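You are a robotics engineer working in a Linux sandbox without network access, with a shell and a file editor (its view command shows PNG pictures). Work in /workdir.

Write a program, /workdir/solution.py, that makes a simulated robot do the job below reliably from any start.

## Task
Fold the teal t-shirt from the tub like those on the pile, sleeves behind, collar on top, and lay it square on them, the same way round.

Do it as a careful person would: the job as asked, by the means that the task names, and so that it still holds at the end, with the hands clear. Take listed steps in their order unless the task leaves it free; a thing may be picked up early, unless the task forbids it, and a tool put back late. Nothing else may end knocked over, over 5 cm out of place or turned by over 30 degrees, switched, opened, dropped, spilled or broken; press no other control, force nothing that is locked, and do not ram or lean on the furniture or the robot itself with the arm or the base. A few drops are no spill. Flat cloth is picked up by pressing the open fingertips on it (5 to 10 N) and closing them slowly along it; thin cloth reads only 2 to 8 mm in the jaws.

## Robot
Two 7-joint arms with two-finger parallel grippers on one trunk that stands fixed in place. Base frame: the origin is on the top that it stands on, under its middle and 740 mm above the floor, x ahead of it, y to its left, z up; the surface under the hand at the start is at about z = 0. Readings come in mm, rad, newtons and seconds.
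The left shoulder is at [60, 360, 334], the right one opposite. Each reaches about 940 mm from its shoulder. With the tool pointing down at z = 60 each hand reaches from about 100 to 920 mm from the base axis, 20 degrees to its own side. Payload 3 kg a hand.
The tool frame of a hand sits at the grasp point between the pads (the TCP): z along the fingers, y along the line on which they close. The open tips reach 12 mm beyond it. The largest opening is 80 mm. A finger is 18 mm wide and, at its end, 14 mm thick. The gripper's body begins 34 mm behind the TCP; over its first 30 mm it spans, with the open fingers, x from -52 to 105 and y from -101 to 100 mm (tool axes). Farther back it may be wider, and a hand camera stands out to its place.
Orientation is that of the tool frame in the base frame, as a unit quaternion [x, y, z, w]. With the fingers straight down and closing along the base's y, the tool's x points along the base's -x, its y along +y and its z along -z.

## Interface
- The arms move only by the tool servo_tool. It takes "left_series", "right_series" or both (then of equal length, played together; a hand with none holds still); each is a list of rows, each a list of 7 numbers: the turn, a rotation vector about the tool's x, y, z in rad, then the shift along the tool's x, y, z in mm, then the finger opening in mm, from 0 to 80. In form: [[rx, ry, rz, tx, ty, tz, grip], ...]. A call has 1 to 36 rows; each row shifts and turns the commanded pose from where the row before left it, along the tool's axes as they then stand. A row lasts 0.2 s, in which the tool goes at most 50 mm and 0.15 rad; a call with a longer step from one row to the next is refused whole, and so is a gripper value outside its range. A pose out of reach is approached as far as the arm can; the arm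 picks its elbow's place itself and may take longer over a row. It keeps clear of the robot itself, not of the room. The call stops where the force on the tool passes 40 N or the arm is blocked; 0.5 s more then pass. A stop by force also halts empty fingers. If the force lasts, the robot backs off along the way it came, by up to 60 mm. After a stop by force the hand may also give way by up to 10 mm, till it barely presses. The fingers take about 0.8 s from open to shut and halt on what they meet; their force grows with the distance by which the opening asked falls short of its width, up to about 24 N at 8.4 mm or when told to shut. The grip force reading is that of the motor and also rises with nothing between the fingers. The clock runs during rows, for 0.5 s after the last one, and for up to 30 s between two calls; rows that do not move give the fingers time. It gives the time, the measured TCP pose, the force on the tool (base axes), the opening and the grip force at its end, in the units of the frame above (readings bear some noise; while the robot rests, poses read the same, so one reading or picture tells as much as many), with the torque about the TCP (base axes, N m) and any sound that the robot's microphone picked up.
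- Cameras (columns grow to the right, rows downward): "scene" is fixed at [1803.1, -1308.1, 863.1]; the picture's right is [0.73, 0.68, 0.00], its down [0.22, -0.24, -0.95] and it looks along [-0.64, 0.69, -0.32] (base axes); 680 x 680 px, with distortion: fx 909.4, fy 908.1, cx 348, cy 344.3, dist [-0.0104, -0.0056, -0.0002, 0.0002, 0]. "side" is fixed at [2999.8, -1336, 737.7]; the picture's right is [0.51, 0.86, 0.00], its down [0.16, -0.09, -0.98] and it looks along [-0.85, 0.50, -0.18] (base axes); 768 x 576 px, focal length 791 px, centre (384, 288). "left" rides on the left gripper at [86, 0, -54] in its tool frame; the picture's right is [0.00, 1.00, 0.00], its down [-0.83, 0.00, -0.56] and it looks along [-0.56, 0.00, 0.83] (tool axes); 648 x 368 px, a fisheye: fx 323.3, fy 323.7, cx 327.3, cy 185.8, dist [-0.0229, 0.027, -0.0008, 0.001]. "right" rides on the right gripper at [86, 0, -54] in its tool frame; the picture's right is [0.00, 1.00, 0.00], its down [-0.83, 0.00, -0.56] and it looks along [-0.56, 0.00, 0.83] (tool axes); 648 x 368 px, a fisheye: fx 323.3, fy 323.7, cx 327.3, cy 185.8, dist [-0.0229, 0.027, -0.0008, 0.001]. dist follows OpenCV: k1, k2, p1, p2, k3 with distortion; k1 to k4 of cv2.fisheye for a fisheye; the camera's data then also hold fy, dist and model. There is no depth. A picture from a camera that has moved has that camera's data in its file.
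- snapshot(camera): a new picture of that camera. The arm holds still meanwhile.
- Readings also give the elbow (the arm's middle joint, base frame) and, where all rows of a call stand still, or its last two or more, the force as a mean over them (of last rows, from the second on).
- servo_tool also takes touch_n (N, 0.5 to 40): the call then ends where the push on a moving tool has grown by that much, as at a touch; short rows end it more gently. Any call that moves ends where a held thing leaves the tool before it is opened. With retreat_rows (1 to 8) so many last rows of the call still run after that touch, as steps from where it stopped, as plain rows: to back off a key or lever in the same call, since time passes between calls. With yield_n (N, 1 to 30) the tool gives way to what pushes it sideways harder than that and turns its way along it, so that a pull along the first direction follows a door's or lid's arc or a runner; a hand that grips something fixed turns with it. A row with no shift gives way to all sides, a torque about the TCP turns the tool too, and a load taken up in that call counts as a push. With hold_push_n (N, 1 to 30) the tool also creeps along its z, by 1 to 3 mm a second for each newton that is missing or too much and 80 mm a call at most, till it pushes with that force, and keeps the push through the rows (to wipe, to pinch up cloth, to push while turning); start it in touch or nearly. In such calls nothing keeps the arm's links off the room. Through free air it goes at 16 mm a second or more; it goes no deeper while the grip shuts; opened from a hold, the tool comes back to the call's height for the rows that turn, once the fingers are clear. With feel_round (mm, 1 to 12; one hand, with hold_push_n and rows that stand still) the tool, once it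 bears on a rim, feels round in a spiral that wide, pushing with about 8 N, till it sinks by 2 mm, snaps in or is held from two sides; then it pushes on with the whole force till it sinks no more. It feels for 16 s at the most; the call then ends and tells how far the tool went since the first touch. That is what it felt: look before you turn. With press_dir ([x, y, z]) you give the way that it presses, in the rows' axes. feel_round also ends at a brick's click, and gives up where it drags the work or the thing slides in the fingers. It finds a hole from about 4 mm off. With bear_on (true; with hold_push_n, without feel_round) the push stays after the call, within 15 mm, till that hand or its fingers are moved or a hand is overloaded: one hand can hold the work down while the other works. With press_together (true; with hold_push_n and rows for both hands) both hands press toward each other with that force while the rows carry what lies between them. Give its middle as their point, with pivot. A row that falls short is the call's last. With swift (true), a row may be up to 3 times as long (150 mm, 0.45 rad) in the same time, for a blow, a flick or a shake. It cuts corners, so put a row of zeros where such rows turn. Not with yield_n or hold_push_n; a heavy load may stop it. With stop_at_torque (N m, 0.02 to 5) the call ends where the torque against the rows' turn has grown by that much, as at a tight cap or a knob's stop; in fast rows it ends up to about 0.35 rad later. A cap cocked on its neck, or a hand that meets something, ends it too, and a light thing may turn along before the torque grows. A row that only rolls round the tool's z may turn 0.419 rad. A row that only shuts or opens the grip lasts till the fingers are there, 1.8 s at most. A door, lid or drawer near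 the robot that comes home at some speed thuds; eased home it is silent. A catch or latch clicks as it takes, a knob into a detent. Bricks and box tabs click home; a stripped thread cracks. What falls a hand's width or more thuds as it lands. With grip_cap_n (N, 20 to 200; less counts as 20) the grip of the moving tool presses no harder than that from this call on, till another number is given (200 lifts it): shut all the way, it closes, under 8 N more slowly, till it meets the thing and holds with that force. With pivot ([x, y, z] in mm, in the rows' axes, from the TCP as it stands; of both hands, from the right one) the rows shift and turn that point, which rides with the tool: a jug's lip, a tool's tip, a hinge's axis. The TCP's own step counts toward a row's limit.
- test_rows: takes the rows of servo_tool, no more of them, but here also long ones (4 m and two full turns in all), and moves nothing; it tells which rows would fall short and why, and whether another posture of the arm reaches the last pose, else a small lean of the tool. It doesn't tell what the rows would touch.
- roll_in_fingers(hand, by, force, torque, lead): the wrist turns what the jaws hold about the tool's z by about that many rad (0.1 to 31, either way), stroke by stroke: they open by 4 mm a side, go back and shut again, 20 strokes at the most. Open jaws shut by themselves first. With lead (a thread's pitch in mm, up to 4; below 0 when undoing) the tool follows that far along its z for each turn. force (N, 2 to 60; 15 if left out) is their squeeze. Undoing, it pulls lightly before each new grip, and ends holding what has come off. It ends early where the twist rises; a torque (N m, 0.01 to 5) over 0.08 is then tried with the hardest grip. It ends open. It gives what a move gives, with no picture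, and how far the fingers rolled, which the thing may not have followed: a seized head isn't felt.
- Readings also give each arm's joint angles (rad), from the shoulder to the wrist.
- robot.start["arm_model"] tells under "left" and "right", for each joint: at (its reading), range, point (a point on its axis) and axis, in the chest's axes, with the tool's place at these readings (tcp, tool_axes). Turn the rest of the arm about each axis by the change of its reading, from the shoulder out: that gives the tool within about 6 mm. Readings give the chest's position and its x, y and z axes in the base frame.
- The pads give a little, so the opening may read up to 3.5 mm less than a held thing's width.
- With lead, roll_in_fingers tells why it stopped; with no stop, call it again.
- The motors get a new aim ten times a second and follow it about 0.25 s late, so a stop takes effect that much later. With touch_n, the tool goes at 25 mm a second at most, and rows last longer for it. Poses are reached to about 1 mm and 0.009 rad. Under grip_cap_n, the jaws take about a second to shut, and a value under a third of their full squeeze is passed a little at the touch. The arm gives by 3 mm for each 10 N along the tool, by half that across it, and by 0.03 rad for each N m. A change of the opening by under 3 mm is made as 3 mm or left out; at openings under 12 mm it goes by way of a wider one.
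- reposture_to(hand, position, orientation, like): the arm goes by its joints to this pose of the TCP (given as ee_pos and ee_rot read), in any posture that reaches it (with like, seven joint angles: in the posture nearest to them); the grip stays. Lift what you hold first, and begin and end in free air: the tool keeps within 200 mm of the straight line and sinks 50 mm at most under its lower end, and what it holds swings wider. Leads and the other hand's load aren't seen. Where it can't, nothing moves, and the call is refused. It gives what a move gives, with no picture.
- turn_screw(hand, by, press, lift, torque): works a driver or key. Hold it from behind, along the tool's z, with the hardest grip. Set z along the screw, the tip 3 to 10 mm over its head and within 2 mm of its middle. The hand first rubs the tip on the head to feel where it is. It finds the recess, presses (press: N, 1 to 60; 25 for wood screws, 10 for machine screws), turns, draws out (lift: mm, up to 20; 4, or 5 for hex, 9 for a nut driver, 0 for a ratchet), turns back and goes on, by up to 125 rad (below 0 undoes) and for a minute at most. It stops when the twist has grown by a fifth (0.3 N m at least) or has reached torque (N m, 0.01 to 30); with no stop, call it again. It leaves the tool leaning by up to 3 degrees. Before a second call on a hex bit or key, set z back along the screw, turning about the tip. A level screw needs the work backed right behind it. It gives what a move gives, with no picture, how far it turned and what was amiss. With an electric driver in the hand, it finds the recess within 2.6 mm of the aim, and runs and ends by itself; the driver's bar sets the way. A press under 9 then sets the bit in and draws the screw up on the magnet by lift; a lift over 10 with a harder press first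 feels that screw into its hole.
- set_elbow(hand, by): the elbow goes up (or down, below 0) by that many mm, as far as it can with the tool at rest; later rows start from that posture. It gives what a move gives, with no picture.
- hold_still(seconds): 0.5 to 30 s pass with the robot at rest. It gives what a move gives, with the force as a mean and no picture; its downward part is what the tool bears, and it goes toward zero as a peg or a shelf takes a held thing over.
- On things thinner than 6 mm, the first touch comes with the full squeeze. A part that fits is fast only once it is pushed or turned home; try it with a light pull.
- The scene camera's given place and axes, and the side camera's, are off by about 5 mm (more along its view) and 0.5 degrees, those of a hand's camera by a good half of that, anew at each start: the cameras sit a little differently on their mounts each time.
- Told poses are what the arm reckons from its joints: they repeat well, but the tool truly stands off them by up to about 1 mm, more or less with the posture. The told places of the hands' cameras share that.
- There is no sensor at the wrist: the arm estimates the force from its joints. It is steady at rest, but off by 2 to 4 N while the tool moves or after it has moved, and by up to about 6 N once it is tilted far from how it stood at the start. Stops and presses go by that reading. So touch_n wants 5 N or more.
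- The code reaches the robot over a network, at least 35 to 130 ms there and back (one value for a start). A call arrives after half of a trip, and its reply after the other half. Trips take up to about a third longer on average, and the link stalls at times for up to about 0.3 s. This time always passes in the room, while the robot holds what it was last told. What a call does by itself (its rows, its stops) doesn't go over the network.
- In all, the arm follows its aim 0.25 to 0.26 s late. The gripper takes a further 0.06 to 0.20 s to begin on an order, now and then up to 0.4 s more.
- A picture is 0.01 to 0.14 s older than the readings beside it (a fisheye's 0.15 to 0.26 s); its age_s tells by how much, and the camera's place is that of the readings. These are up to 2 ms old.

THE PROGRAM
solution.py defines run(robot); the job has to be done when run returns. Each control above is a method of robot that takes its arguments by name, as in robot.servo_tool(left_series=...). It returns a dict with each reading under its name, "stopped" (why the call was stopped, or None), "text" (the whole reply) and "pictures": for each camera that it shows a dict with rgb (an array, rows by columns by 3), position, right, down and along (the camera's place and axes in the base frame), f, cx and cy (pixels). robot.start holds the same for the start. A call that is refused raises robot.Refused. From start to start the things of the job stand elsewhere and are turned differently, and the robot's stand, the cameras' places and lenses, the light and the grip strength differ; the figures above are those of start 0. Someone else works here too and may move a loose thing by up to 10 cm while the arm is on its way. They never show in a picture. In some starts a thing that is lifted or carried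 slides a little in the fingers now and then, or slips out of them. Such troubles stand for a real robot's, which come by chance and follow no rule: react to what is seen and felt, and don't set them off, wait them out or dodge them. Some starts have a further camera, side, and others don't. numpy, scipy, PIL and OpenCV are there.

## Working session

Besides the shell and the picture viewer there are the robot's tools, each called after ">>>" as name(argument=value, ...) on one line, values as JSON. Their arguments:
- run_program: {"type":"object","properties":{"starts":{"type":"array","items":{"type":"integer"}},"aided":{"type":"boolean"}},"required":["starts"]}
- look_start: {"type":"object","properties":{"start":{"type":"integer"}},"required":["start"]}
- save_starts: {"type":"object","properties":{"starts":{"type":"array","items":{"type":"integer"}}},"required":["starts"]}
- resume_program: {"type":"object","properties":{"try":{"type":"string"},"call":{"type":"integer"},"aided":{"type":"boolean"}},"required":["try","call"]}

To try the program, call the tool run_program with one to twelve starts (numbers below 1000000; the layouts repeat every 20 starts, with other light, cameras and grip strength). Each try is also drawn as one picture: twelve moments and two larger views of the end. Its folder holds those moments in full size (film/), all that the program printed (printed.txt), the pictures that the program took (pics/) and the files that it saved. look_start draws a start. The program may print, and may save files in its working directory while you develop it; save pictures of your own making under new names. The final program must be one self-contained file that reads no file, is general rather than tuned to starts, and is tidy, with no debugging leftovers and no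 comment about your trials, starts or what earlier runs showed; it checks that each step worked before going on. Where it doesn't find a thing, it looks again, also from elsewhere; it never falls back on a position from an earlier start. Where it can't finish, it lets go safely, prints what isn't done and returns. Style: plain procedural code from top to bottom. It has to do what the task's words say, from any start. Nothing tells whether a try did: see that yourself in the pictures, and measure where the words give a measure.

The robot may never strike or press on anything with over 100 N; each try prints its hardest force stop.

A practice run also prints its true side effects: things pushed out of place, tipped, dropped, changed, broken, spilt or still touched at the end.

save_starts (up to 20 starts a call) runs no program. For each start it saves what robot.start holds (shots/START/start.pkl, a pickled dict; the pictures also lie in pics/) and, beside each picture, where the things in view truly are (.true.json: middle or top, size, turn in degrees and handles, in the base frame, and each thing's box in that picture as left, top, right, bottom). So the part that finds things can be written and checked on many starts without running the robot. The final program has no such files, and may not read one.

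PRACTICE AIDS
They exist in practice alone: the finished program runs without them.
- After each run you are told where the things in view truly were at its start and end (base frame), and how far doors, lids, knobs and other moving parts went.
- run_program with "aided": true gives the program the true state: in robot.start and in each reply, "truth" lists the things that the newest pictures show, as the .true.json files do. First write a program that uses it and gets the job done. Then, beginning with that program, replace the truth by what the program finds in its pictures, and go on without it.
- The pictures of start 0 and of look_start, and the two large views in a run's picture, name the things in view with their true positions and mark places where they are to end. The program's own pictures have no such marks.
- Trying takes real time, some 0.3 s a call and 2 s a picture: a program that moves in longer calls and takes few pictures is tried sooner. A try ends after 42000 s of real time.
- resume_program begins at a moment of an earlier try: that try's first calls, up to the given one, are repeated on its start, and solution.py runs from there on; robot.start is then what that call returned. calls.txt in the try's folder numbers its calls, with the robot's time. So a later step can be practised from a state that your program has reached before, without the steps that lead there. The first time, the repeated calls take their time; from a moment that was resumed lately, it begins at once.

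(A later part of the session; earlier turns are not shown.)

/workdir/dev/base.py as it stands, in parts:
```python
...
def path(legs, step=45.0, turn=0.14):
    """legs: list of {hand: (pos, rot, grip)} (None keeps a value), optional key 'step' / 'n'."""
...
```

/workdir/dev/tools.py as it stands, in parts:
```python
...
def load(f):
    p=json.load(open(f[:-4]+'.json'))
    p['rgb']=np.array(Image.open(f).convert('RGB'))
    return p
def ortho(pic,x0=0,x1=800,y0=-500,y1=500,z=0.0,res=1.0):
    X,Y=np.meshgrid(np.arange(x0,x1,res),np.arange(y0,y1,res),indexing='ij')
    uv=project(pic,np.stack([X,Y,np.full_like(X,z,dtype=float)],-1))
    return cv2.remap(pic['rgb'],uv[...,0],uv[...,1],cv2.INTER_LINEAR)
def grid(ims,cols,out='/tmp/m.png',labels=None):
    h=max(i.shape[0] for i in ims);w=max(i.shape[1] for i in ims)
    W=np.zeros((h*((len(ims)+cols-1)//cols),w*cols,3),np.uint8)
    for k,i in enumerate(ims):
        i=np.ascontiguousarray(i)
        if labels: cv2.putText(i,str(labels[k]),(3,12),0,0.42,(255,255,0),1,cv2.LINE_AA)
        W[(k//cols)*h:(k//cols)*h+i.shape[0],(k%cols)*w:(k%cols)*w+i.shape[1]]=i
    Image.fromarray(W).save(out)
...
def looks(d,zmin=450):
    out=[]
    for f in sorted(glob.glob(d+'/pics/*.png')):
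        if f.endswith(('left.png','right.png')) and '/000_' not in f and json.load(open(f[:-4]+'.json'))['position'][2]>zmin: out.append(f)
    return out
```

>>> run_program(starts=[320,321,322,323,324,325,326,331,332,334,336,337], aided=false)

```text
start 320: the program ran to its end; ended at 172 s after 101 calls; force stops 0; side effects: none; picture: runs/031_start320/film.png
truly, at the start (base frame, mm): teal t-shirt middle [587.0, 171.0, 31.0], its own corners (two of the hem, then the upper outer ends) [[577.0, 204.0, 8.0], [569.0, 178.0, 1.0], [499.0, 116.0, 1.0], [688.0, 195.0, 2.0]], the middle of its top edge [603.0, 127.0, 2.0], 21% lying open; white washing tub middle [533.0, 404.0, 35.0], turned 89.0 degrees; folded teal t-shirt middle [534.0, -325.0, 31.0], turned 91.0 degrees
truly, at the end (base frame, mm): teal t-shirt middle [537.0, -327.0, 55.0], its own corners (two of the hem, then the upper outer ends) [[453.0, -355.0, 63.0], [429.0, -314.0, 49.0], [486.0, -372.0, 60.0], [486.0, -280.0, 57.0]], the middle of its top edge [431.0, -325.0, 54.0], 25% lying open; white washing tub middle [533.0, 404.0, 35.0], turned 89.0 degrees; folded teal t-shirt middle [534.0, -325.0, 31.0], turned 91.0 degrees
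The shirt is folded and lies on the pile.

start 321: the program ran to its end; ended at 244 s after 131 calls; force stops 0; side effects: none; picture: runs/031_start321/film.png
truly, at the start (base frame, mm): teal t-shirt middle [571.0, 138.0, 31.0], its own corners (two of the hem, then the upper outer ends) [[573.0, 172.0, 8.0], [557.0, 150.0, 1.0], [470.0, 115.0, 1.0], [674.0, 126.0, 2.0]], the middle of its top edge [571.0, 90.0, 2.0], 21% lying open; white washing tub middle [539.0, 431.0, 35.0], turned 92.0 degrees; folded teal t-shirt middle [534.0, -325.0, 31.0], turned 91.0 degrees; folded teal t-shirt middle [535.0, -328.0, 10.0], turned 89.0 degrees
truly, at the end (base frame, mm): teal t-shirt middle [539.0, -330.0, 55.0], its own corners (two of the hem, then the upper outer ends) [[466.0, -369.0, 60.0], [446.0, -321.0, 50.0], [475.0, -349.0, 53.0], [484.0, -290.0, 57.0]], the middle of its top edge [429.0, -323.0, 43.0], 26% lying open; white washing tub middle [539.0, 431.0, 35.0], turned 92.0 degrees; folded teal t-shirt middle [534.0, -325.0, 31.0], turned 91.0 degrees
The shirt is folded and lies on the pile.

start 322: the program ran to its end; ended at 473 s after 250 calls; force stops 0; side effects: none; picture: runs/031_start322/film.png
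truly, at the start (base frame, mm): teal t-shirt middle [480.0, 277.0, 31.0], its own corners (two of the hem, then the upper outer ends) [[468.0, 309.0, 8.0], [461.0, 283.0, 1.0], [395.0, 217.0, 1.0], [579.0, 306.0, 2.0]], the middle of its top edge [498.0, 233.0, 2.0], 21% lying open; white washing tub middle [490.0, 560.0, 35.0], turned 90.0 degrees; folded teal t-shirt middle [484.0, -175.0, 31.0], turned 91.0 degrees; folded teal t-shirt middle [485.0, -178.0, 10.0], turned 89.0 degrees
truly, at the end (base frame, mm): teal t-shirt middle [484.0, -175.0, 55.0], its own corners (two of the hem, then the upper outer ends) [[373.0, -227.0, 44.0], [401.0, -153.0, 59.0], [433.0, -194.0, 47.0], [455.0, -117.0, 62.0]], the middle of its top edge [379.0, -183.0, 44.0], 26% lying open; white washing tub middle [490.0, 560.0, 35.0], turned 90.0 degrees
A step failed: the folded shirt juts out over the pile by 29 mm
The shirt is folded and lies on the pile.

start 323: the program ran to its end; ended at 176 s after 96 calls; force stops 0; side effects: none; picture: runs/031_start323/film.png
truly, at the start (base frame, mm): teal t-shirt middle [477.0, -22.0, 31.0], its own corners (two of the hem, then the upper outer ends) [[461.0, 8.0, 8.0], [458.0, -19.0, 1.0], [400.0, -92.0, 1.0], [572.0, 19.0, 2.0]], the middle of its top edge [501.0, -63.0, 2.0], 22% lying open; white washing tub middle [482.0, 256.0, 35.0], turned 89.0 degrees; folded teal t-shirt middle [484.0, -475.0, 31.0], turned 91.0 degrees; folded teal t-shirt middle [485.0, -478.0, 10.0], turned 89.0 degrees
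truly, at the end (base frame, mm): teal t-shirt middle [492.0, -477.0, 54.0], its own corners (two of the hem, then the upper outer ends) [[386.0, -559.0, 53.0], [395.0, -460.0, 52.0], [457.0, -505.0, 47.0], [467.0, -421.0, 55.0]], the middle of its top edge [386.0, -467.0, 50.0], 25% lying open; folded teal t-shirt middle [484.0, -475.0, 31.0], turned 91.0 degrees; folded teal t-shirt middle [485.0, -478.0, 10.0], turned 89.0 degrees
The shirt is folded and lies on the pile.

start 324: the program ran to its end; ended at 186 s after 101 calls; force stops 0; side effects: none; picture: runs/031_start324/film.png
truly, at the start (base frame, mm): teal t-shirt middle [514.0, 305.0, 30.0], its own corners (two of the hem, then the upper outer ends) [[498.0, 335.0, 8.0], [495.0, 309.0, 1.0], [436.0, 235.0, 1.0], [609.0, 345.0, 2.0]], the middle of its top edge [537.0, 264.0, 2.0], 21% lying open; white washing tub middle [490.0, 560.0, 35.0], turned 90.0 degrees; folded teal t-shirt middle [484.0, -175.0, 31.0], turned 91.0 degrees; folded teal t-shirt middle [485.0, -178.0, 10.0], turned 89.0 degrees
truly, at the end (base frame, mm): teal t-shirt middle [482.0, -173.0, 54.0], its own corners (two of the hem, then the upper outer ends) [[388.0, -230.0, 52.0], [372.0, -139.0, 46.0], [443.0, -239.0, 54.0], [443.0, -115.0, 56.0]], the middle of its top edge [374.0, -165.0, 45.0], 26% lying open; white washing tub middle [490.0, 560.0, 35.0], turned 90.0 degrees
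The shirt is folded and lies on the pile.

start 325: the program ran to its end; ended at 167 s after 90 calls; force stops 0; side effects: none; picture: runs/031_start325/film.png
truly, at the start (base frame, mm): teal t-shirt middle [466.0, 244.0, 31.0], its own corners (two of the hem, then the upper outer ends) [[469.0, 278.0, 8.0], [452.0, 257.0, 1.0], [364.0, 226.0, 1.0], [569.0, 227.0, 2.0]], the middle of its top edge [464.0, 196.0, 2.0], 21% lying open; white washing tub middle [443.0, 503.0, 35.0], turned 90.0 degrees; folded teal t-shirt middle [434.0, -225.0, 31.0], turned 91.0 degrees; folded teal t-shirt middle [435.0, -228.0, 10.0], turned 89.0 degrees
truly, at the end (base frame, mm): teal t-shirt middle [435.0, -227.0, 55.0], its own corners (two of the hem, then the upper outer ends) [[353.0, -256.0, 58.0], [330.0, -199.0, 47.0], [398.0, -249.0, 48.0], [393.0, -173.0, 60.0]], the middle of its top edge [327.0, -220.0, 47.0], 25% lying open; white washing tub middle [443.0, 503.0, 35.0], turned 90.0 degrees
The shirt is folded and lies on the pile.

start 326: the program ran to its end; ended at 345 s after 217 calls; force stops 1, the hardest at 49 N; side effects: none; picture: runs/031_start326/film.png
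truly, at the start (base frame, mm): teal t-shirt middle [566.0, 47.0, 31.0], its own corners (two of the hem, then the upper outer ends) [[544.0, 73.0, 8.0], [547.0, 46.0, 1.0], [506.0, -38.0, 1.0], [650.0, 107.0, 2.0]], the middle of its top edge [598.0, 11.0, 2.0], 21% lying open; white washing tub middle [529.0, 312.0, 35.0], turned 90.0 degrees; folded teal t-shirt middle [527.0, -419.0, 31.0], turned 91.0 degrees; folded teal t-shirt middle [528.0, -423.0, 10.0], turned 89.0 degrees; cutlery caddy middle [530.0, 370.0, -145.0], turned 90.0 degrees
truly, at the end (base frame, mm): teal t-shirt middle [498.0, -92.0, 3.0], its own corners (two of the hem, then the upper outer ends) [[396.0, -351.0, 2.0], [699.0, -270.0, 4.0], [701.0, 75.0, 6.0], [236.0, -41.0, 5.0]], the middle of its top edge [461.0, 93.0, 2.0], 98% lying open; folded teal t-shirt middle [526.0, -420.0, 31.0], turned 92.0 degrees; folded teal t-shirt middle [528.0, -423.0, 10.0], turned 89.0 degrees
A step failed: a move stopped in row 4 (right hand): the force on the tool passed its limit at 49 N (the readings are from after the stop); the commanded pose is now the measured one
A step failed: a move was out of the arms' reach
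A step failed: a move was out of the arms' reach
A step failed: a move was out of the arms' reach
A step failed: a move was out of the arms' reach
A step failed: a move was out of the arms' reach
A step failed: a move was out of the arms' reach
Not done: the shirt isn't folded neatly on the pile: a move was out of the arms' reach

start 331: the program ran to its end; ended at 182 s after 94 calls; force stops 0; side effects: none; picture: runs/031_start331/film.png
truly, at the start (base frame, mm): teal t-shirt middle [479.0, 24.0, 31.0], its own corners (two of the hem, then the upper outer ends) [[473.0, 58.0, 8.0], [462.0, 33.0, 1.0], [386.0, -21.0, 1.0], [582.0, 36.0, 2.0]], the middle of its top edge [490.0, -22.0, 2.0], 21% lying open; white washing tub middle [431.0, 308.0, 35.0], turned 89.0 degrees; folded teal t-shirt middle [434.0, -425.0, 31.0], turned 91.0 degrees; folded teal t-shirt middle [435.0, -428.0, 10.0], turned 89.0 degrees
truly, at the end (base frame, mm): teal t-shirt middle [443.0, -437.0, 58.0], its own corners (two of the hem, then the upper outer ends) [[356.0, -488.0, 45.0], [349.0, -397.0, 46.0], [408.0, -454.0, 55.0], [383.0, -392.0, 65.0]], the middle of its top edge [330.0, -429.0, 43.0], 27% lying open; folded teal t-shirt middle [434.0, -425.0, 31.0], turned 91.0 degrees; folded teal t-shirt middle [435.0, -428.0, 10.0], turned 89.0 degrees; white washing tub middle [431.0, 308.0, 35.0], turned 89.0 degrees
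The shirt is folded and lies on the pile.

start 332: the program ran to its end; ended at 197 s after 101 calls; force stops 0; side effects: none; picture: runs/031_start332/film.png
truly, at the start (base frame, mm): teal t-shirt middle [493.0, 238.0, 31.0], its own corners (two of the hem, then the upper outer ends) [[472.0, 265.0, 8.0], [474.0, 238.0, 1.0], [428.0, 156.0, 1.0], [580.0, 293.0, 2.0]], the middle of its top edge [523.0, 201.0, 2.0], 22% lying open; white washing tub middle [552.0, 503.0, 35.0], turned 89.0 degrees; folded teal t-shirt middle [534.0, -225.0, 31.0], turned 91.0 degrees; folded teal t-shirt middle [535.0, -228.0, 10.0], turned 89.0 degrees; cutlery caddy middle [530.0, 570.0, -145.0], turned 90.0 degrees
truly, at the end (base frame, mm): teal t-shirt middle [532.0, -226.0, 55.0], its own corners (two of the hem, then the upper outer ends) [[429.0, -262.0, 50.0], [432.0, -213.0, 51.0], [520.0, -244.0, 64.0], [492.0, -170.0, 61.0]], the middle of its top edge [425.0, -217.0, 47.0], 26% lying open; white washing tub middle [552.0, 503.0, 35.0], turned 89.0 degrees
The shirt is folded and lies on the pile.

start 334: the program ran to its end; ended at 155 s after 90 calls; force stops 0; side effects: none; picture: runs/031_start334/film.png
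truly, at the start (base frame, mm): teal t-shirt middle [463.0, 200.0, 31.0], its own corners (two of the hem, then the upper outer ends) [[454.0, 233.0, 8.0], [446.0, 207.0, 1.0], [375.0, 146.0, 1.0], [565.0, 223.0, 2.0]], the middle of its top edge [479.0, 155.0, 2.0], 21% lying open; white washing tub middle [498.0, 463.0, 35.0], turned 90.0 degrees; folded teal t-shirt middle [484.0, -275.0, 31.0], turned 91.0 degrees; folded teal t-shirt middle [485.0, -278.0, 10.0], turned 89.0 degrees
truly, at the end (base frame, mm): teal t-shirt middle [486.0, -273.0, 57.0], its own corners (two of the hem, then the upper outer ends) [[396.0, -308.0, 50.0], [390.0, -227.0, 65.0], [449.0, -312.0, 54.0], [441.0, -219.0, 65.0]], the middle of its top edge [386.0, -271.0, 43.0], 25% lying open; white washing tub middle [498.0, 463.0, 35.0], turned 90.0 degrees
The shirt is folded and lies on the pile.

start 336: the program ran to its end; ended at 196 s after 101 calls; force stops 0; side effects: none; picture: runs/031_start336/film.png
truly, at the start (base frame, mm): teal t-shirt middle [405.0, 307.0, 31.0], its own corners (two of the hem, then the upper outer ends) [[387.0, 336.0, 8.0], [386.0, 309.0, 1.0], [332.0, 233.0, 1.0], [497.0, 353.0, 2.0]], the middle of its top edge [431.0, 267.0, 2.0], 21% lying open; white washing tub middle [390.0, 560.0, 35.0], turned 90.0 degrees; folded teal t-shirt middle [384.0, -175.0, 31.0], turned 91.0 degrees; folded teal t-shirt middle [385.0, -178.0, 10.0], turned 89.0 degrees
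truly, at the end (base frame, mm): teal t-shirt middle [381.0, -176.0, 56.0], its own corners (two of the hem, then the upper outer ends) [[282.0, -202.0, 58.0], [274.0, -144.0, 55.0], [332.0, -202.0, 55.0], [331.0, -131.0, 67.0]], the middle of its top edge [270.0, -176.0, 57.0], 26% lying open; white washing tub middle [390.0, 560.0, 35.0], turned 90.0 degrees
The shirt is folded and lies on the pile.

start 337: the program ran to its end; ended at 180 s after 101 calls; force stops 0; side effects: none; picture: runs/031_start337/film.png
truly, at the start (base frame, mm): teal t-shirt middle [520.0, 306.0, 31.0], its own corners (two of the hem, then the upper outer ends) [[513.0, 340.0, 8.0], [503.0, 315.0, 1.0], [427.0, 260.0, 1.0], [623.0, 320.0, 2.0]], the middle of its top edge [532.0, 260.0, 2.0], 21% lying open; white washing tub middle [504.0, 546.0, 35.0], turned 88.0 degrees; folded teal t-shirt middle [484.0, -175.0, 31.0], turned 91.0 degrees; folded teal t-shirt middle [485.0, -178.0, 10.0], turned 89.0 degrees; teaspoon cup middle [370.0, 620.0, -142.0], turned 90.0 degrees
truly, at the end (base frame, mm): teal t-shirt middle [485.0, -181.0, 54.0], its own corners (two of the hem, then the upper outer ends) [[392.0, -287.0, 41.0], [388.0, -168.0, 52.0], [440.0, -232.0, 47.0], [432.0, -144.0, 61.0]], the middle of its top edge [378.0, -192.0, 43.0], 27% lying open; white washing tub middle [504.0, 546.0, 35.0], turned 88.0 degrees
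The shirt is folded and lies on the pile.
```

```bash
cd /workdir; TOP=1 python3 dev/fin.py 031; cat dev/fin.py | head -70; ls runs/031_start326 runs/031_start326/pics | head -60
```

```text
"""fin.py RUN [starts]: last top look and last oblique look of each try -> /tmp/m.png"""
import sys; sys.path.insert(0,'/workdir/dev')
from tools import *
run=sys.argv[1]; only=sys.argv[2:]
ds=[d for d in sorted(glob.glob(f'/workdir/runs/{run}_*'),key=lambda d:int(d.split('start')[-1])) if not only or d.split('start')[-1] in only]
ims=[];lab=[]
for d in ds:
    s=int(d.split('start')[-1].split('_')[0]); T=json.load(open(f'/workdir/shots/{s%20}/pics/000_scene.true.json'))['things']
    x,y=[t for t in T if t['name'].startswith('folded')][0]['centre'][:2]
    fs=looks(d,150); tops=[f for f in fs if 440<load(f)['position'][2]<540 and abs(load(f)['position'][1]-y)<70]
    if len(tops)<2: continue
    im=ortho(load(tops[-1]),x-160,x+140,y-140,y+140,z=52,res=1.0)[:300,:280].copy(); cv2.rectangle(im,(140-90,160-108),(140+90,160+108),(255,0,255),1)
    o=load(fs[-1])['rgb'][20:320,170:480]
    ims.append(np.hstack([im,o]) if not os.environ.get('TOP') else im); lab.append(f's{s} '+open(d+'/printed.txt').readline().strip()[8:26])
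grid(ims,4 if os.environ.get('TOP') else 2,'/tmp/m.png',lab)
runs/031_start326:
calls.txt
film
film.png
pics
printed.txt
solution.py

runs/031_start326/pics:
000_left.json
000_left.png
000_right.json
000_right.png
000_scene.json
000_scene.png
000_side.json
000_side.png
004_right.json
004_right.png
007_right.json
007_right.png
011_right.json
011_right.png
014_right.json
014_right.png
029_right.json
029_right.png
039_left.json
039_left.png
058_right.json
058_right.png
075_right.json
075_right.png
089_right.json
089_right.png
102_right.json
102_right.png
106_right.json
106_right.png
123_right.json
123_right.png
132_left.json
132_left.png
150_right.json
150_right.png
164_right.json
164_right.png
174_right.json
174_right.png
191_right.json
191_right.png
205_right.json
205_right.png
214_right.json
214_right.png
224_right.json
224_right.png
233_right.json
233_right.png
242_right.json
```

View /workdir/runs/031_start326/film.png

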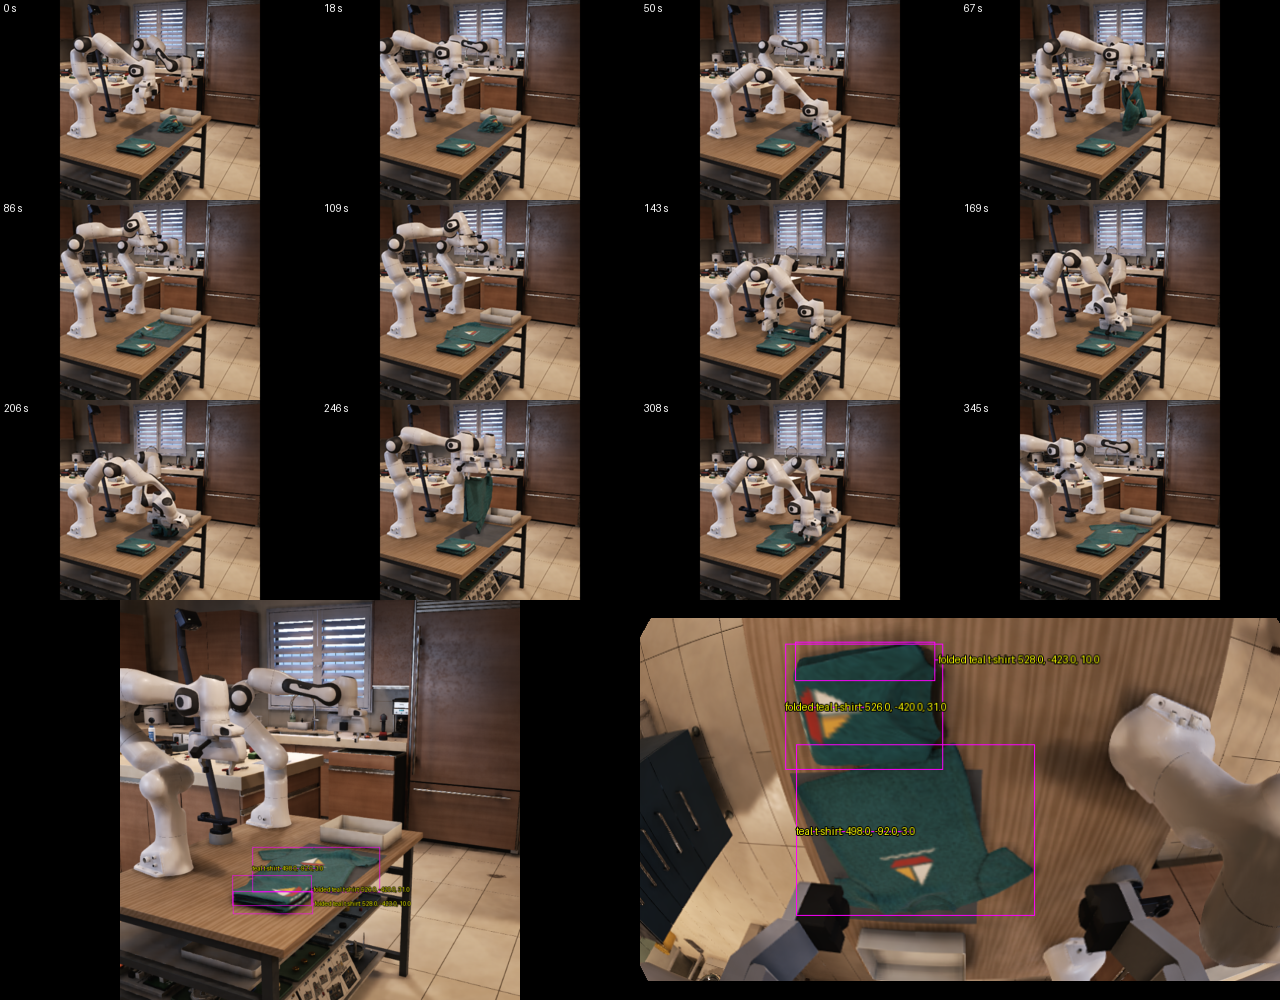

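View /tmp/m.png

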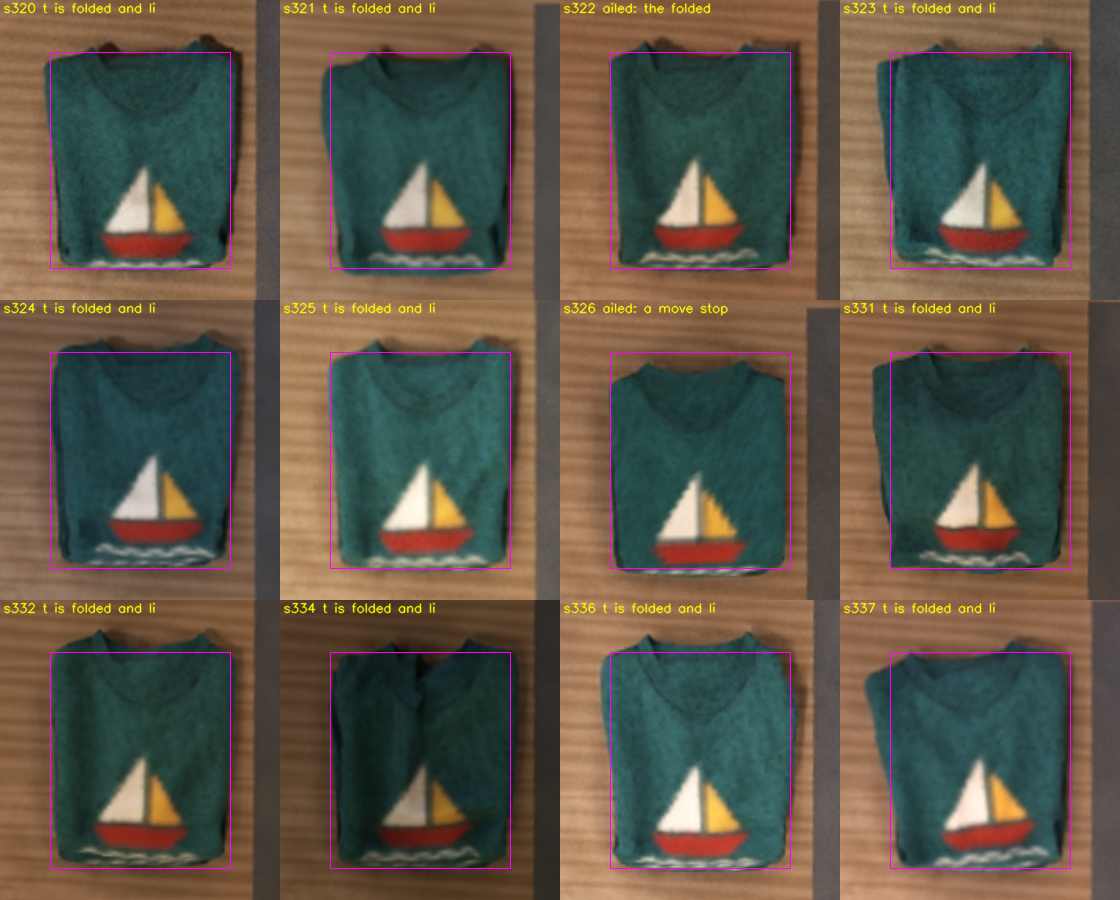

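```bash
cd /workdir && sed -n 95,260p runs/031_start326/calls.txt | cut -c1-170 | grep -v test_rows | head -120
```

```text
95 180.3 s servo_tool
96 182.5 s servo_tool
98 186.6 s servo_tool
99 186.6 s snapshot
101 192.2 s servo_tool
102 195.9 s servo_tool
104 198.3 s servo_tool
106 201.8 s servo_tool
107 201.8 s snapshot
109 205.6 s servo_tool
110 208.8 s servo_tool
112 212.4 s servo_tool
114 218.1 s servo_tool
116 221.9 s servo_tool
118 226.0 s servo_tool
119 227.2 s servo_tool
121 230.9 s servo_tool
122 231.0 s snapshot
124 235.6 s servo_tool
125 239.3 s servo_tool
127 242.8 s servo_tool
129 245.6 s servo_tool
131 249.8 s servo_tool
132 251.7 s servo_tool
134 255.8 s servo_tool
135 255.8 s snapshot
140 259.7 s servo_tool
141 260.4 s servo_tool
143 261.7 s servo_tool
144 261.7 s snapshot
146 267.0 s servo_tool
147 270.8 s servo_tool
149 273.7 s servo_tool
151 276.9 s servo_tool
153 280.5 s servo_tool
155 284.6 s servo_tool
156 286.0 s servo_tool
158 289.7 s servo_tool
159 289.8 s snapshot
161 294.7 s servo_tool
162 297.9 s servo_tool
164 301.2 s servo_tool
166 303.8 s servo_tool
168 307.5 s servo_tool
169 308.7 s servo_tool
171 312.8 s servo_tool
172 312.8 s snapshot
177 316.5 s servo_tool
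178 317.3 s servo_tool
180 318.5 s servo_tool
181 318.6 s snapshot
186 322.4 s servo_tool
187 323.2 s servo_tool
189 324.4 s servo_tool
190 324.5 s snapshot
195 328.2 s servo_tool
196 329.0 s servo_tool
198 330.3 s servo_tool
199 330.3 s snapshot
204 334.0 s servo_tool
205 334.8 s servo_tool
207 336.0 s servo_tool
208 336.1 s snapshot
213 339.8 s servo_tool
214 340.5 s servo_tool
215 341.5 s servo_tool
217 344.7 s servo_tool
```

```bash
cd /workdir && sed -n 68,97p runs/031_start326/calls.txt | cut -c1-100; ls runs/031_start326/film; cat dev/tools.py | head -60; cat dev/dbg2.py
```

```text
68 128.1 s test_rows
69 134.0 s servo_tool
70 134.1 s snapshot
71 134.4 s test_rows
72 139.4 s servo_tool
73 142.6 s servo_tool
74 142.8 s test_rows
75 148.0 s servo_tool
76 149.3 s servo_tool
77 149.4 s test_rows
78 150.6 s servo_tool
79 150.7 s test_rows
80 156.5 s servo_tool
81 156.5 s snapshot
82 156.8 s test_rows
83 159.3 s servo_tool
84 159.4 s snapshot
85 159.7 s test_rows
86 164.7 s servo_tool
87 168.7 s servo_tool
88 170.8 s servo_tool
89 170.8 s test_rows
90 172.4 s servo_tool
91 173.2 s servo_tool
92 173.3 s test_rows
93 176.4 s servo_tool
94 176.6 s test_rows
95 180.3 s servo_tool
96 182.5 s servo_tool
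97 182.6 s test_rows
00_0s.png
01_18s.png
02_50s.png
03_67s.png
04_86s.png
05_109s.png
06_143s.png
07_169s.png
08_206s.png
09_246s.png
10_308s.png
11_345s.png
import json,glob,sys,os
import numpy as np, cv2
from PIL import Image
sys.path.insert(0,'/workdir/dev')
from lib import *
def load(f):
    p=json.load(open(f[:-4]+'.json'))
    p['rgb']=np.array(Image.open(f).convert('RGB'))
    return p
def ortho(pic,x0=0,x1=800,y0=-500,y1=500,z=0.0,res=1.0):
    X,Y=np.meshgrid(np.arange(x0,x1,res),np.arange(y0,y1,res),indexing='ij')
    uv=project(pic,np.stack([X,Y,np.full_like(X,z,dtype=float)],-1))
    return cv2.remap(pic['rgb'],uv[...,0],uv[...,1],cv2.INTER_LINEAR)
def grid(ims,cols,out='/tmp/m.png',labels=None):
    h=max(i.shape[0] for i in ims);w=max(i.shape[1] for i in ims)
    W=np.zeros((h*((len(ims)+cols-1)//cols),w*cols,3),np.uint8)
    for k,i in enumerate(ims):
        i=np.ascontiguousarray(i)
        if labels: cv2.putText(i,str(labels[k]),(3,12),0,0.42,(255,255,0),1,cv2.LINE_AA)
        W[(k//cols)*h:(k//cols)*h+i.shape[0],(k%cols)*w:(k%cols)*w+i.shape[1]]=i
    Image.fromarray(W).save(out)
def outline(im,m,col=(255,0,255)):
    im=im.copy(); im[m&~ndimage.binary_erosion(m)]=col; return im
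def looks(d,zmin=450):
    out=[]
    for f in sorted(glob.glob(d+'/pics/*.png')):
        if f.endswith(('left.png','right.png')) and '/000_' not in f and json.load(open(f[:-4]+'.json'))['position'][2]>zmin: out.append(f)
    return out


# ================================================================ development wrapper
import time, os, traceback
T0 = time.time()
LOG = open("log.txt", "w")


def _f(x):
    if isinstance(x, np.ndarray):
        return "mask%d" % area(x) if x.dtype == bool else str(np.round(x, 2 if abs(x).max() <= 1 else 0).tolist()).replace(".0", "") if x.size < 9 else "arr"
    if isinstance(x, (tuple, list)):
        return "(" + ",".join(map(_f, x)) + ")"
    if isinstance(x, dict):
        return "{" + ",".join("%s:%s" % (k, _f(v)) for k, v in x.items()) + "}"
    if isinstance(x, (float, np.floating)):
        return "%.3g" % x
    return "rot" if isinstance(x, Rot) else str(x)


def say(*a):
    print("   ", *map(_f, a), file=LOG, flush=True)


def _log(*a):
    r = state["reply"]
    st = " | ".join("%s %d,%d,%d F%d,%d,%d w%.1f f%.0f lean%d e%d,%d,%d" % (h[0], *r[h + "_ee_pos"], *r[h + "_contact_force"], r[h + "_grip_width"], r[h + "_finger_force"], np.degrees(np.arccos(min(1, -state[h][1].apply(UP)[2]))), *r[h + "_elbow"]) for h in HANDS)
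    print("#t=%.1f r=%d" % (r["time_s"], time.time() - T0), *a, "|", st, file=LOG, flush=True)


class Spy:
    def __init__(s, robot):
        s.robot, s.start, s.Refused = robot, robot.start, robot.Refused

    def servo_tool(s, **k):
        r = note(s.robot.servo_tool(**k))
        _log("move", len(k.get("left_series") or k["right_series"]), {a: b for a, b in k.items() if "series" not in a}, *[f"{a}: {r[a]}" for a in r if "out of reach" in a], (r["stopped"] or "")[11:80])
        return r

    def test_rows(s, **k):
        r = s.robot.test_rows(**k)
        if any("fall short" in a for a in r):
            say("test", r["text"][:300].replace("\n", " / "))
        return r

    def snapshot(s, **k):
        r = s.robot.snapshot(**k)
        say("snap", k["camera"])
        for t in r.get("truth", []):
            if t["name"] == "teal t-shirt":
                say("truth", {a: t[a] for a in t if a not in ("name", "box", "corners")})
        return r


def trace(name, args=False):
    inner = globals()[name]

    def outer_(*a, **k):
        say(">" + name, *(a[:args] if args else ()))
        try:
            out = inner(*a, **k)
        except Trouble as t:
            say("!" + name, str(t)[:120])
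            raise
        if out is not None:
            say("<" + name, out)
        return out
    globals()[name] = outer_


def variant(key=""):
    for i in range(100):
        try:
            os.mkdir("/workdir/dev/lock/%s_%d" % (key, i))
            return i
        except FileExistsError:
            pass


for _n in "take_by_cuffs shake_out take_by_end take_by_hem fling fit_shirt fold_sides measure_pile take_strip lay_on_pile check_stack put_down take_off_pile choose_lay stretch".split():
    trace(_n)
trace("pinch", 1)
trace("let_go", 3)
_run, _survey, _shirt_in, _fold_sides = run, survey, shirt_in, fold_sides


def shirt_in(*a):
    m = _shirt_in(*a)
    say("shirt", m, "print", state.get("print"), "pilebox", state["boxes"]["pile"])
    return m


def fold_sides(*a):
    frame, length = _fold_sides(*a)
    say("widths", np.array([[-outer(local(GRID[state["last"]], frame), u, -1), outer(local(GRID[state["last"]], frame), u, 1)] for u in (40, 130, 220, 300, 360)]).astype(int).tolist())
    return frame, length


_look = look


def look(*a):
    state["last"] = _look(*a)
    return state["last"]


_check_stack, _look_at_pile = check_stack, look_at_pile


def look_at_pile(*a):
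    state["lastpile"] = _look_at_pile(*a)
    return state["lastpile"]


def check_stack(pile, size):
    try:
        _check_stack(pile, size)
    finally:
        p, m = (local(GRID[x], pile) for x in state["lastpile"])
        say("juts", np.array([p[:, 0].max(), -p[:, 0].min(), p[:, 1].max(), -p[:, 1].min()]) - np.repeat(size, 2) / 2, "mark", np.array([m[:, 0].min(), m[:, 0].max()]))


def survey():
    _survey()
    say("survey", "edge", state["edge"], "centre", state["centre"], state["boxes"], "top", state["top"])
    setup()


def run(robot):
    try:
        _run(Spy(robot))
        r = pitched(90, -20)
        go({"right": (np.array([*pile_middle(), 50]) - 330 * r.apply([-0.56, 0, 0.83]) - r.apply(CAMERA_AT), r)})
        state["robot"].snapshot(camera="right")
    except Exception:
        traceback.print_exc(file=LOG)
        LOG.flush()
        print("EXC", traceback.format_exc()[-250:])
```

```bash
cd /workdir && python3 - <<'E'
import sys; sys.path.insert(0,'/workdir/dev')
from tools import *
d='/workdir/runs/031_start326'
fs=sorted(glob.glob(d+'/pics/*_right.png'))
ims=[];lab=[]
for f in fs[6:19]:
    p=load(f)
    if p['position'][2]<400: continue
    ims.append(ortho(p,150,800,-560,300,z=4,res=2.8)); lab.append(os.path.basename(f))
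grid(ims[:12],4,'/tmp/m.png',lab[:12])
E
```

```text
(no output)
```

View /tmp/m.png

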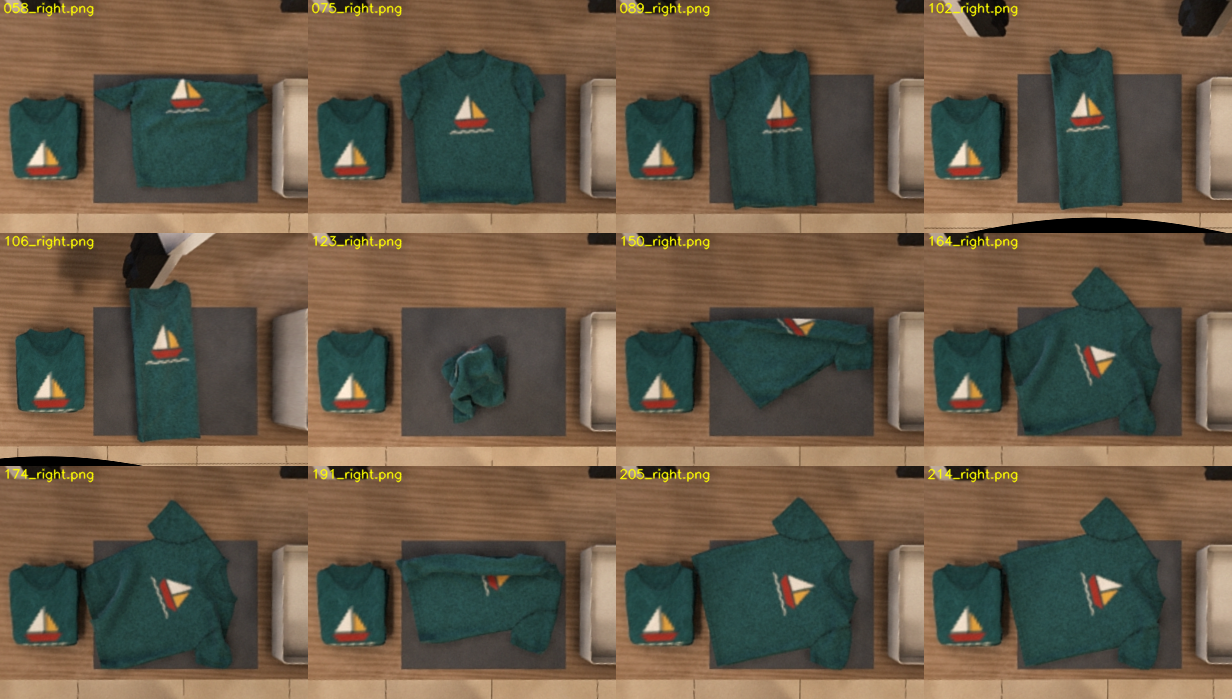

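View /workdir/runs/031_start326/film/07_169s.png

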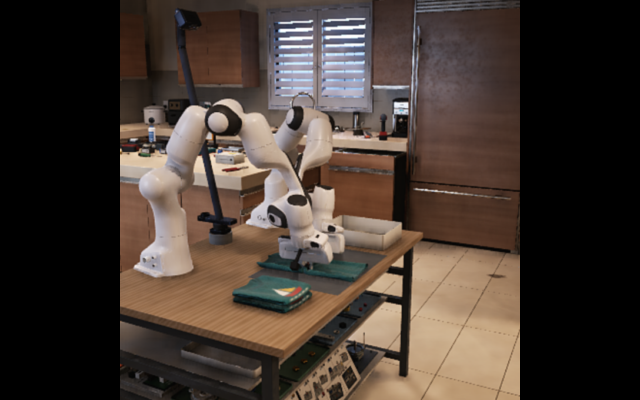

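```bash
cd /workdir && python3 - <<'E'
import sys; sys.path.insert(0,'/workdir/dev')
from tools import *
ims=[];lab=[]
for s in (337,334,331,323,321,320):
    im=np.array(Image.open(f'/workdir/runs/031_start{s}/film.png').convert('RGB'))
    ims.append(im[615:985,640:1280]); lab.append(s)
grid(ims,2,'/tmp/m.png',lab)
E
cat dev/v18.py | head -60; cat dev/mk.sh; for s in 320 321 322 323 324 325 331 332 334 336 337; do echo $s $(tail -32 runs/031_start$s/calls.txt | awk '{printf "%s", substr($4,1,2)=="te"?"t":(substr($4,1,2)=="se"?"M":"S")}'); done
```

```text
def setup():
    pass


def run(robot):
    spy = Spy(robot)
    a = np.array
    state.update({"robot": spy, "grip": dict.fromkeys(HANDS, 80), "on pile": False, "edge": 654, "centre": a([464., 68]), "top": 41.0,
                  "boxes": {"tub": (a([332., 326]), a([652., 638]), 72), "pile": (a([376., -364]), a([592., -184]), 41)}})
    note(robot.start)
    strip, length, pile, size = (a([653., 5]), unit([-0.996, 0.092])), 420, (a([484., -274]), a([-1., 0])), a([217., 181])
    v = variant()
    g = globals()
    g["STRIP_LANE"], g["PINCH_SPLAY"], g["CARRY_SPLAY"], press = VARIANTS[v]
    print("VARIANT", VARIANTS[v], time.strftime("%H:%M"))
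    try:
        lay_on_pile(strip, length, pile, size)
        print("jut", overhang(pile, size).round())
        def side_look():
            r = pitched(90, -20)
            go({"right": (np.array([*pile_middle(), 50]) - 330 * r.apply([-0.56, 0, 0.83]) - r.apply(CAMERA_AT), r)})
            spy.snapshot(camera="right")
        side_look()
        if press:
            for u in (-95, -50):
                xy = world(u, 0, pile)
                go({"right": ([*xy, 130], 0, 80)}, {"right": ([*xy, 66], 0)})
                send({"right": [(*state["right"], 80)] * 3}, hold_push_n=12)
                go(raised(80, ["right"]))
            print("jut", overhang(pile, size).round())
            side_look()
    except Exception:
        traceback.print_exc(file=LOG)
        LOG.flush()
        print("EXC", traceback.format_exc()[-250:])
    print(time.strftime("%H:%M"))


VARIANTS = [(46, 12, 24, 1), (42, 16, 24, 0), (46, 12, 20, 0)]
#!/bin/bash
# mk.sh vN [mock starts]
cd /workdir; e=$1; shift
cat dev/final.py dev/dbg2.py dev/$e.py > solution.py
rm -rf dev/lock; mkdir -m 777 dev/lock
[ $# -gt 0 ] && python3 dev/mock.py "$@" 2>&1 | tail -40
rm -rf dev/lock; mkdir -m 777 dev/lock
320 StMMtMMtMtMStMStMMttMMtMtMtMSMtM
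321 StMMtMMtMtMStMStMMttMMtMtMtMSMtM
322 StMMtMMtMtMStMStMMttMMtMtMtMSMtM
323 MtMtMStMSttMMttMMtMtMMtMtMtMSMtM
324 StMMtMMtMtMStMStMMttMMtMtMtMSMtM
325 StMMtMMtMtMStMStMMttMMtMtMtMSMtM
331 tMMtMtMStMStMMMtMMttMMtMtMtMSMtM
332 StMMtMMtMtMStMStMMttMMtMtMtMSMtM
334 StMMtMMtMtMStMStMMttMMtMtMtMSMtM
336 StMMtMMtMtMStMStMMttMMtMtMtMSMtM
337 StMMtMMtMtMStMStMMttMMtMtMtMSMtM
```

View /tmp/m.png

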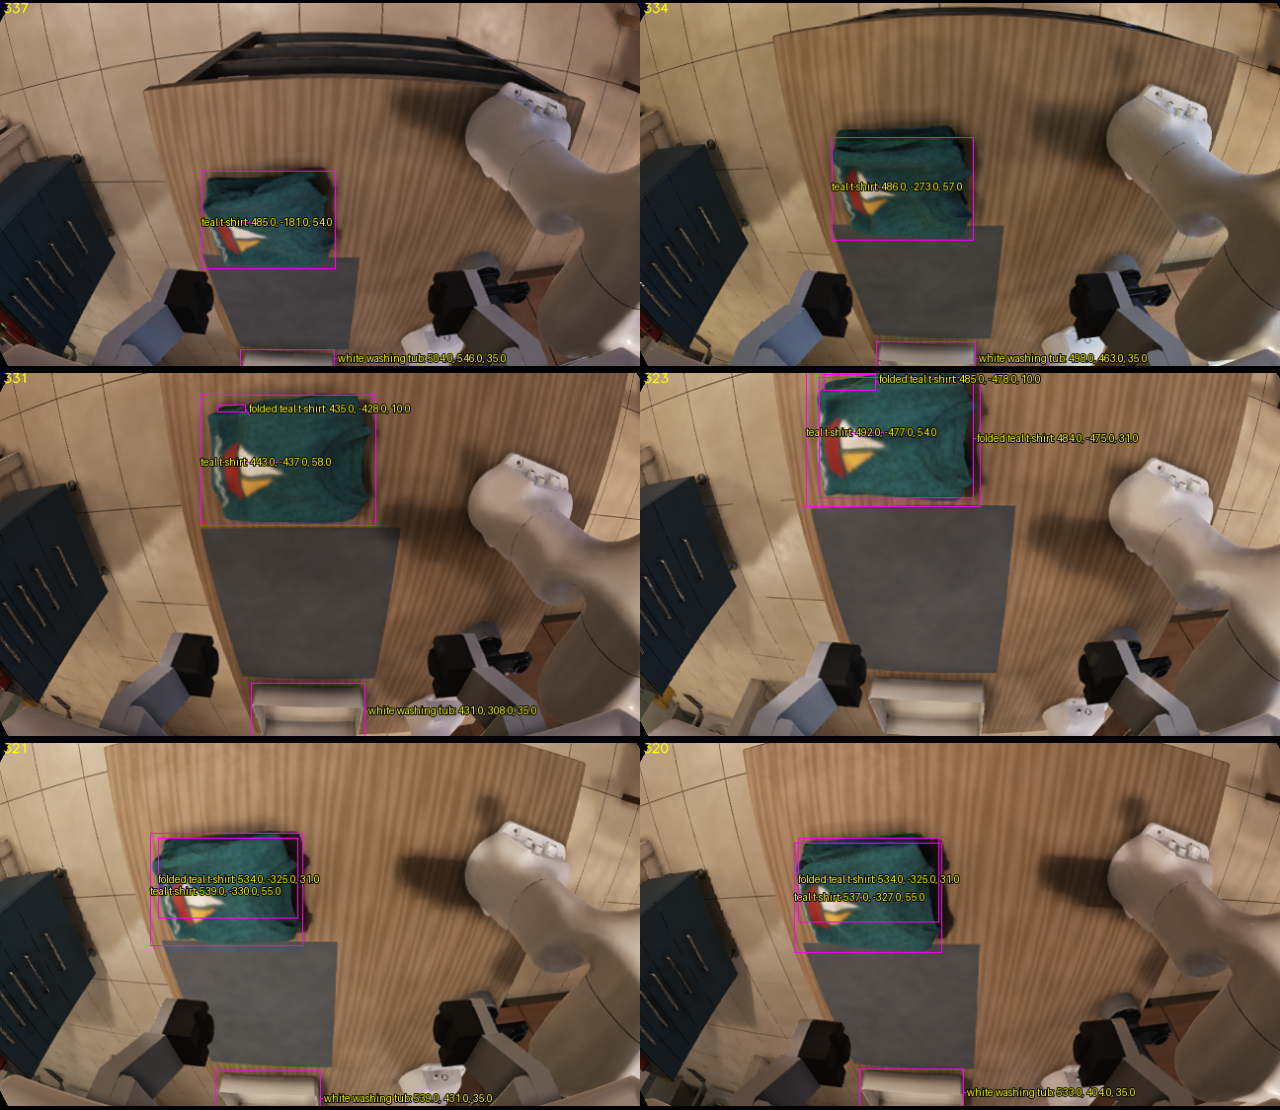

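```bash
cd /workdir && cat > dev/zoom.py <<'E'
"""zoom.py RUN starts: flat, strip and final top view, contrast raised"""
import sys; sys.path.insert(0,'/workdir/dev')
from tools import *
run=sys.argv[1]; ims=[];lab=[]
def boost(im):
    g=im.astype(float); m=(g[...,1]>g[...,0]*1.15)
    k=110/max(np.median(g[...,1][m]),1); return np.clip(g*k,0,255).astype(np.uint8)
for s in sys.argv[2:]:
    d=f'/workdir/runs/{run}_start{s}'; T=json.load(open(f'/workdir/shots/{int(s)%20}/pics/000_scene.true.json'))['things']
    x,y=[t for t in T if t['name'].startswith('folded')][0]['centre'][:2]
    fs=looks(d,400); P=[load(f) for f in fs]
    k=max(i for i,p in enumerate(P) if abs(p['position'][2]-560)<8)
    cy=P[k]['position'][1]; cx=P[k]['position'][0]
    ims.append(np.hstack([boost(ortho(P[k],cx-270,cx+230,cy-150,cy+150,z=8,res=1.4))[:357], boost(ortho(P[-1],x-140,x+125,y-135,y+135,z=52,res=265/357))[:357]])); lab.append(s)
grid(ims,2,'/tmp/m.png',lab)
E
python3 dev/zoom.py 031 337 334 331 321 332 336
```

```text
(no output)
```

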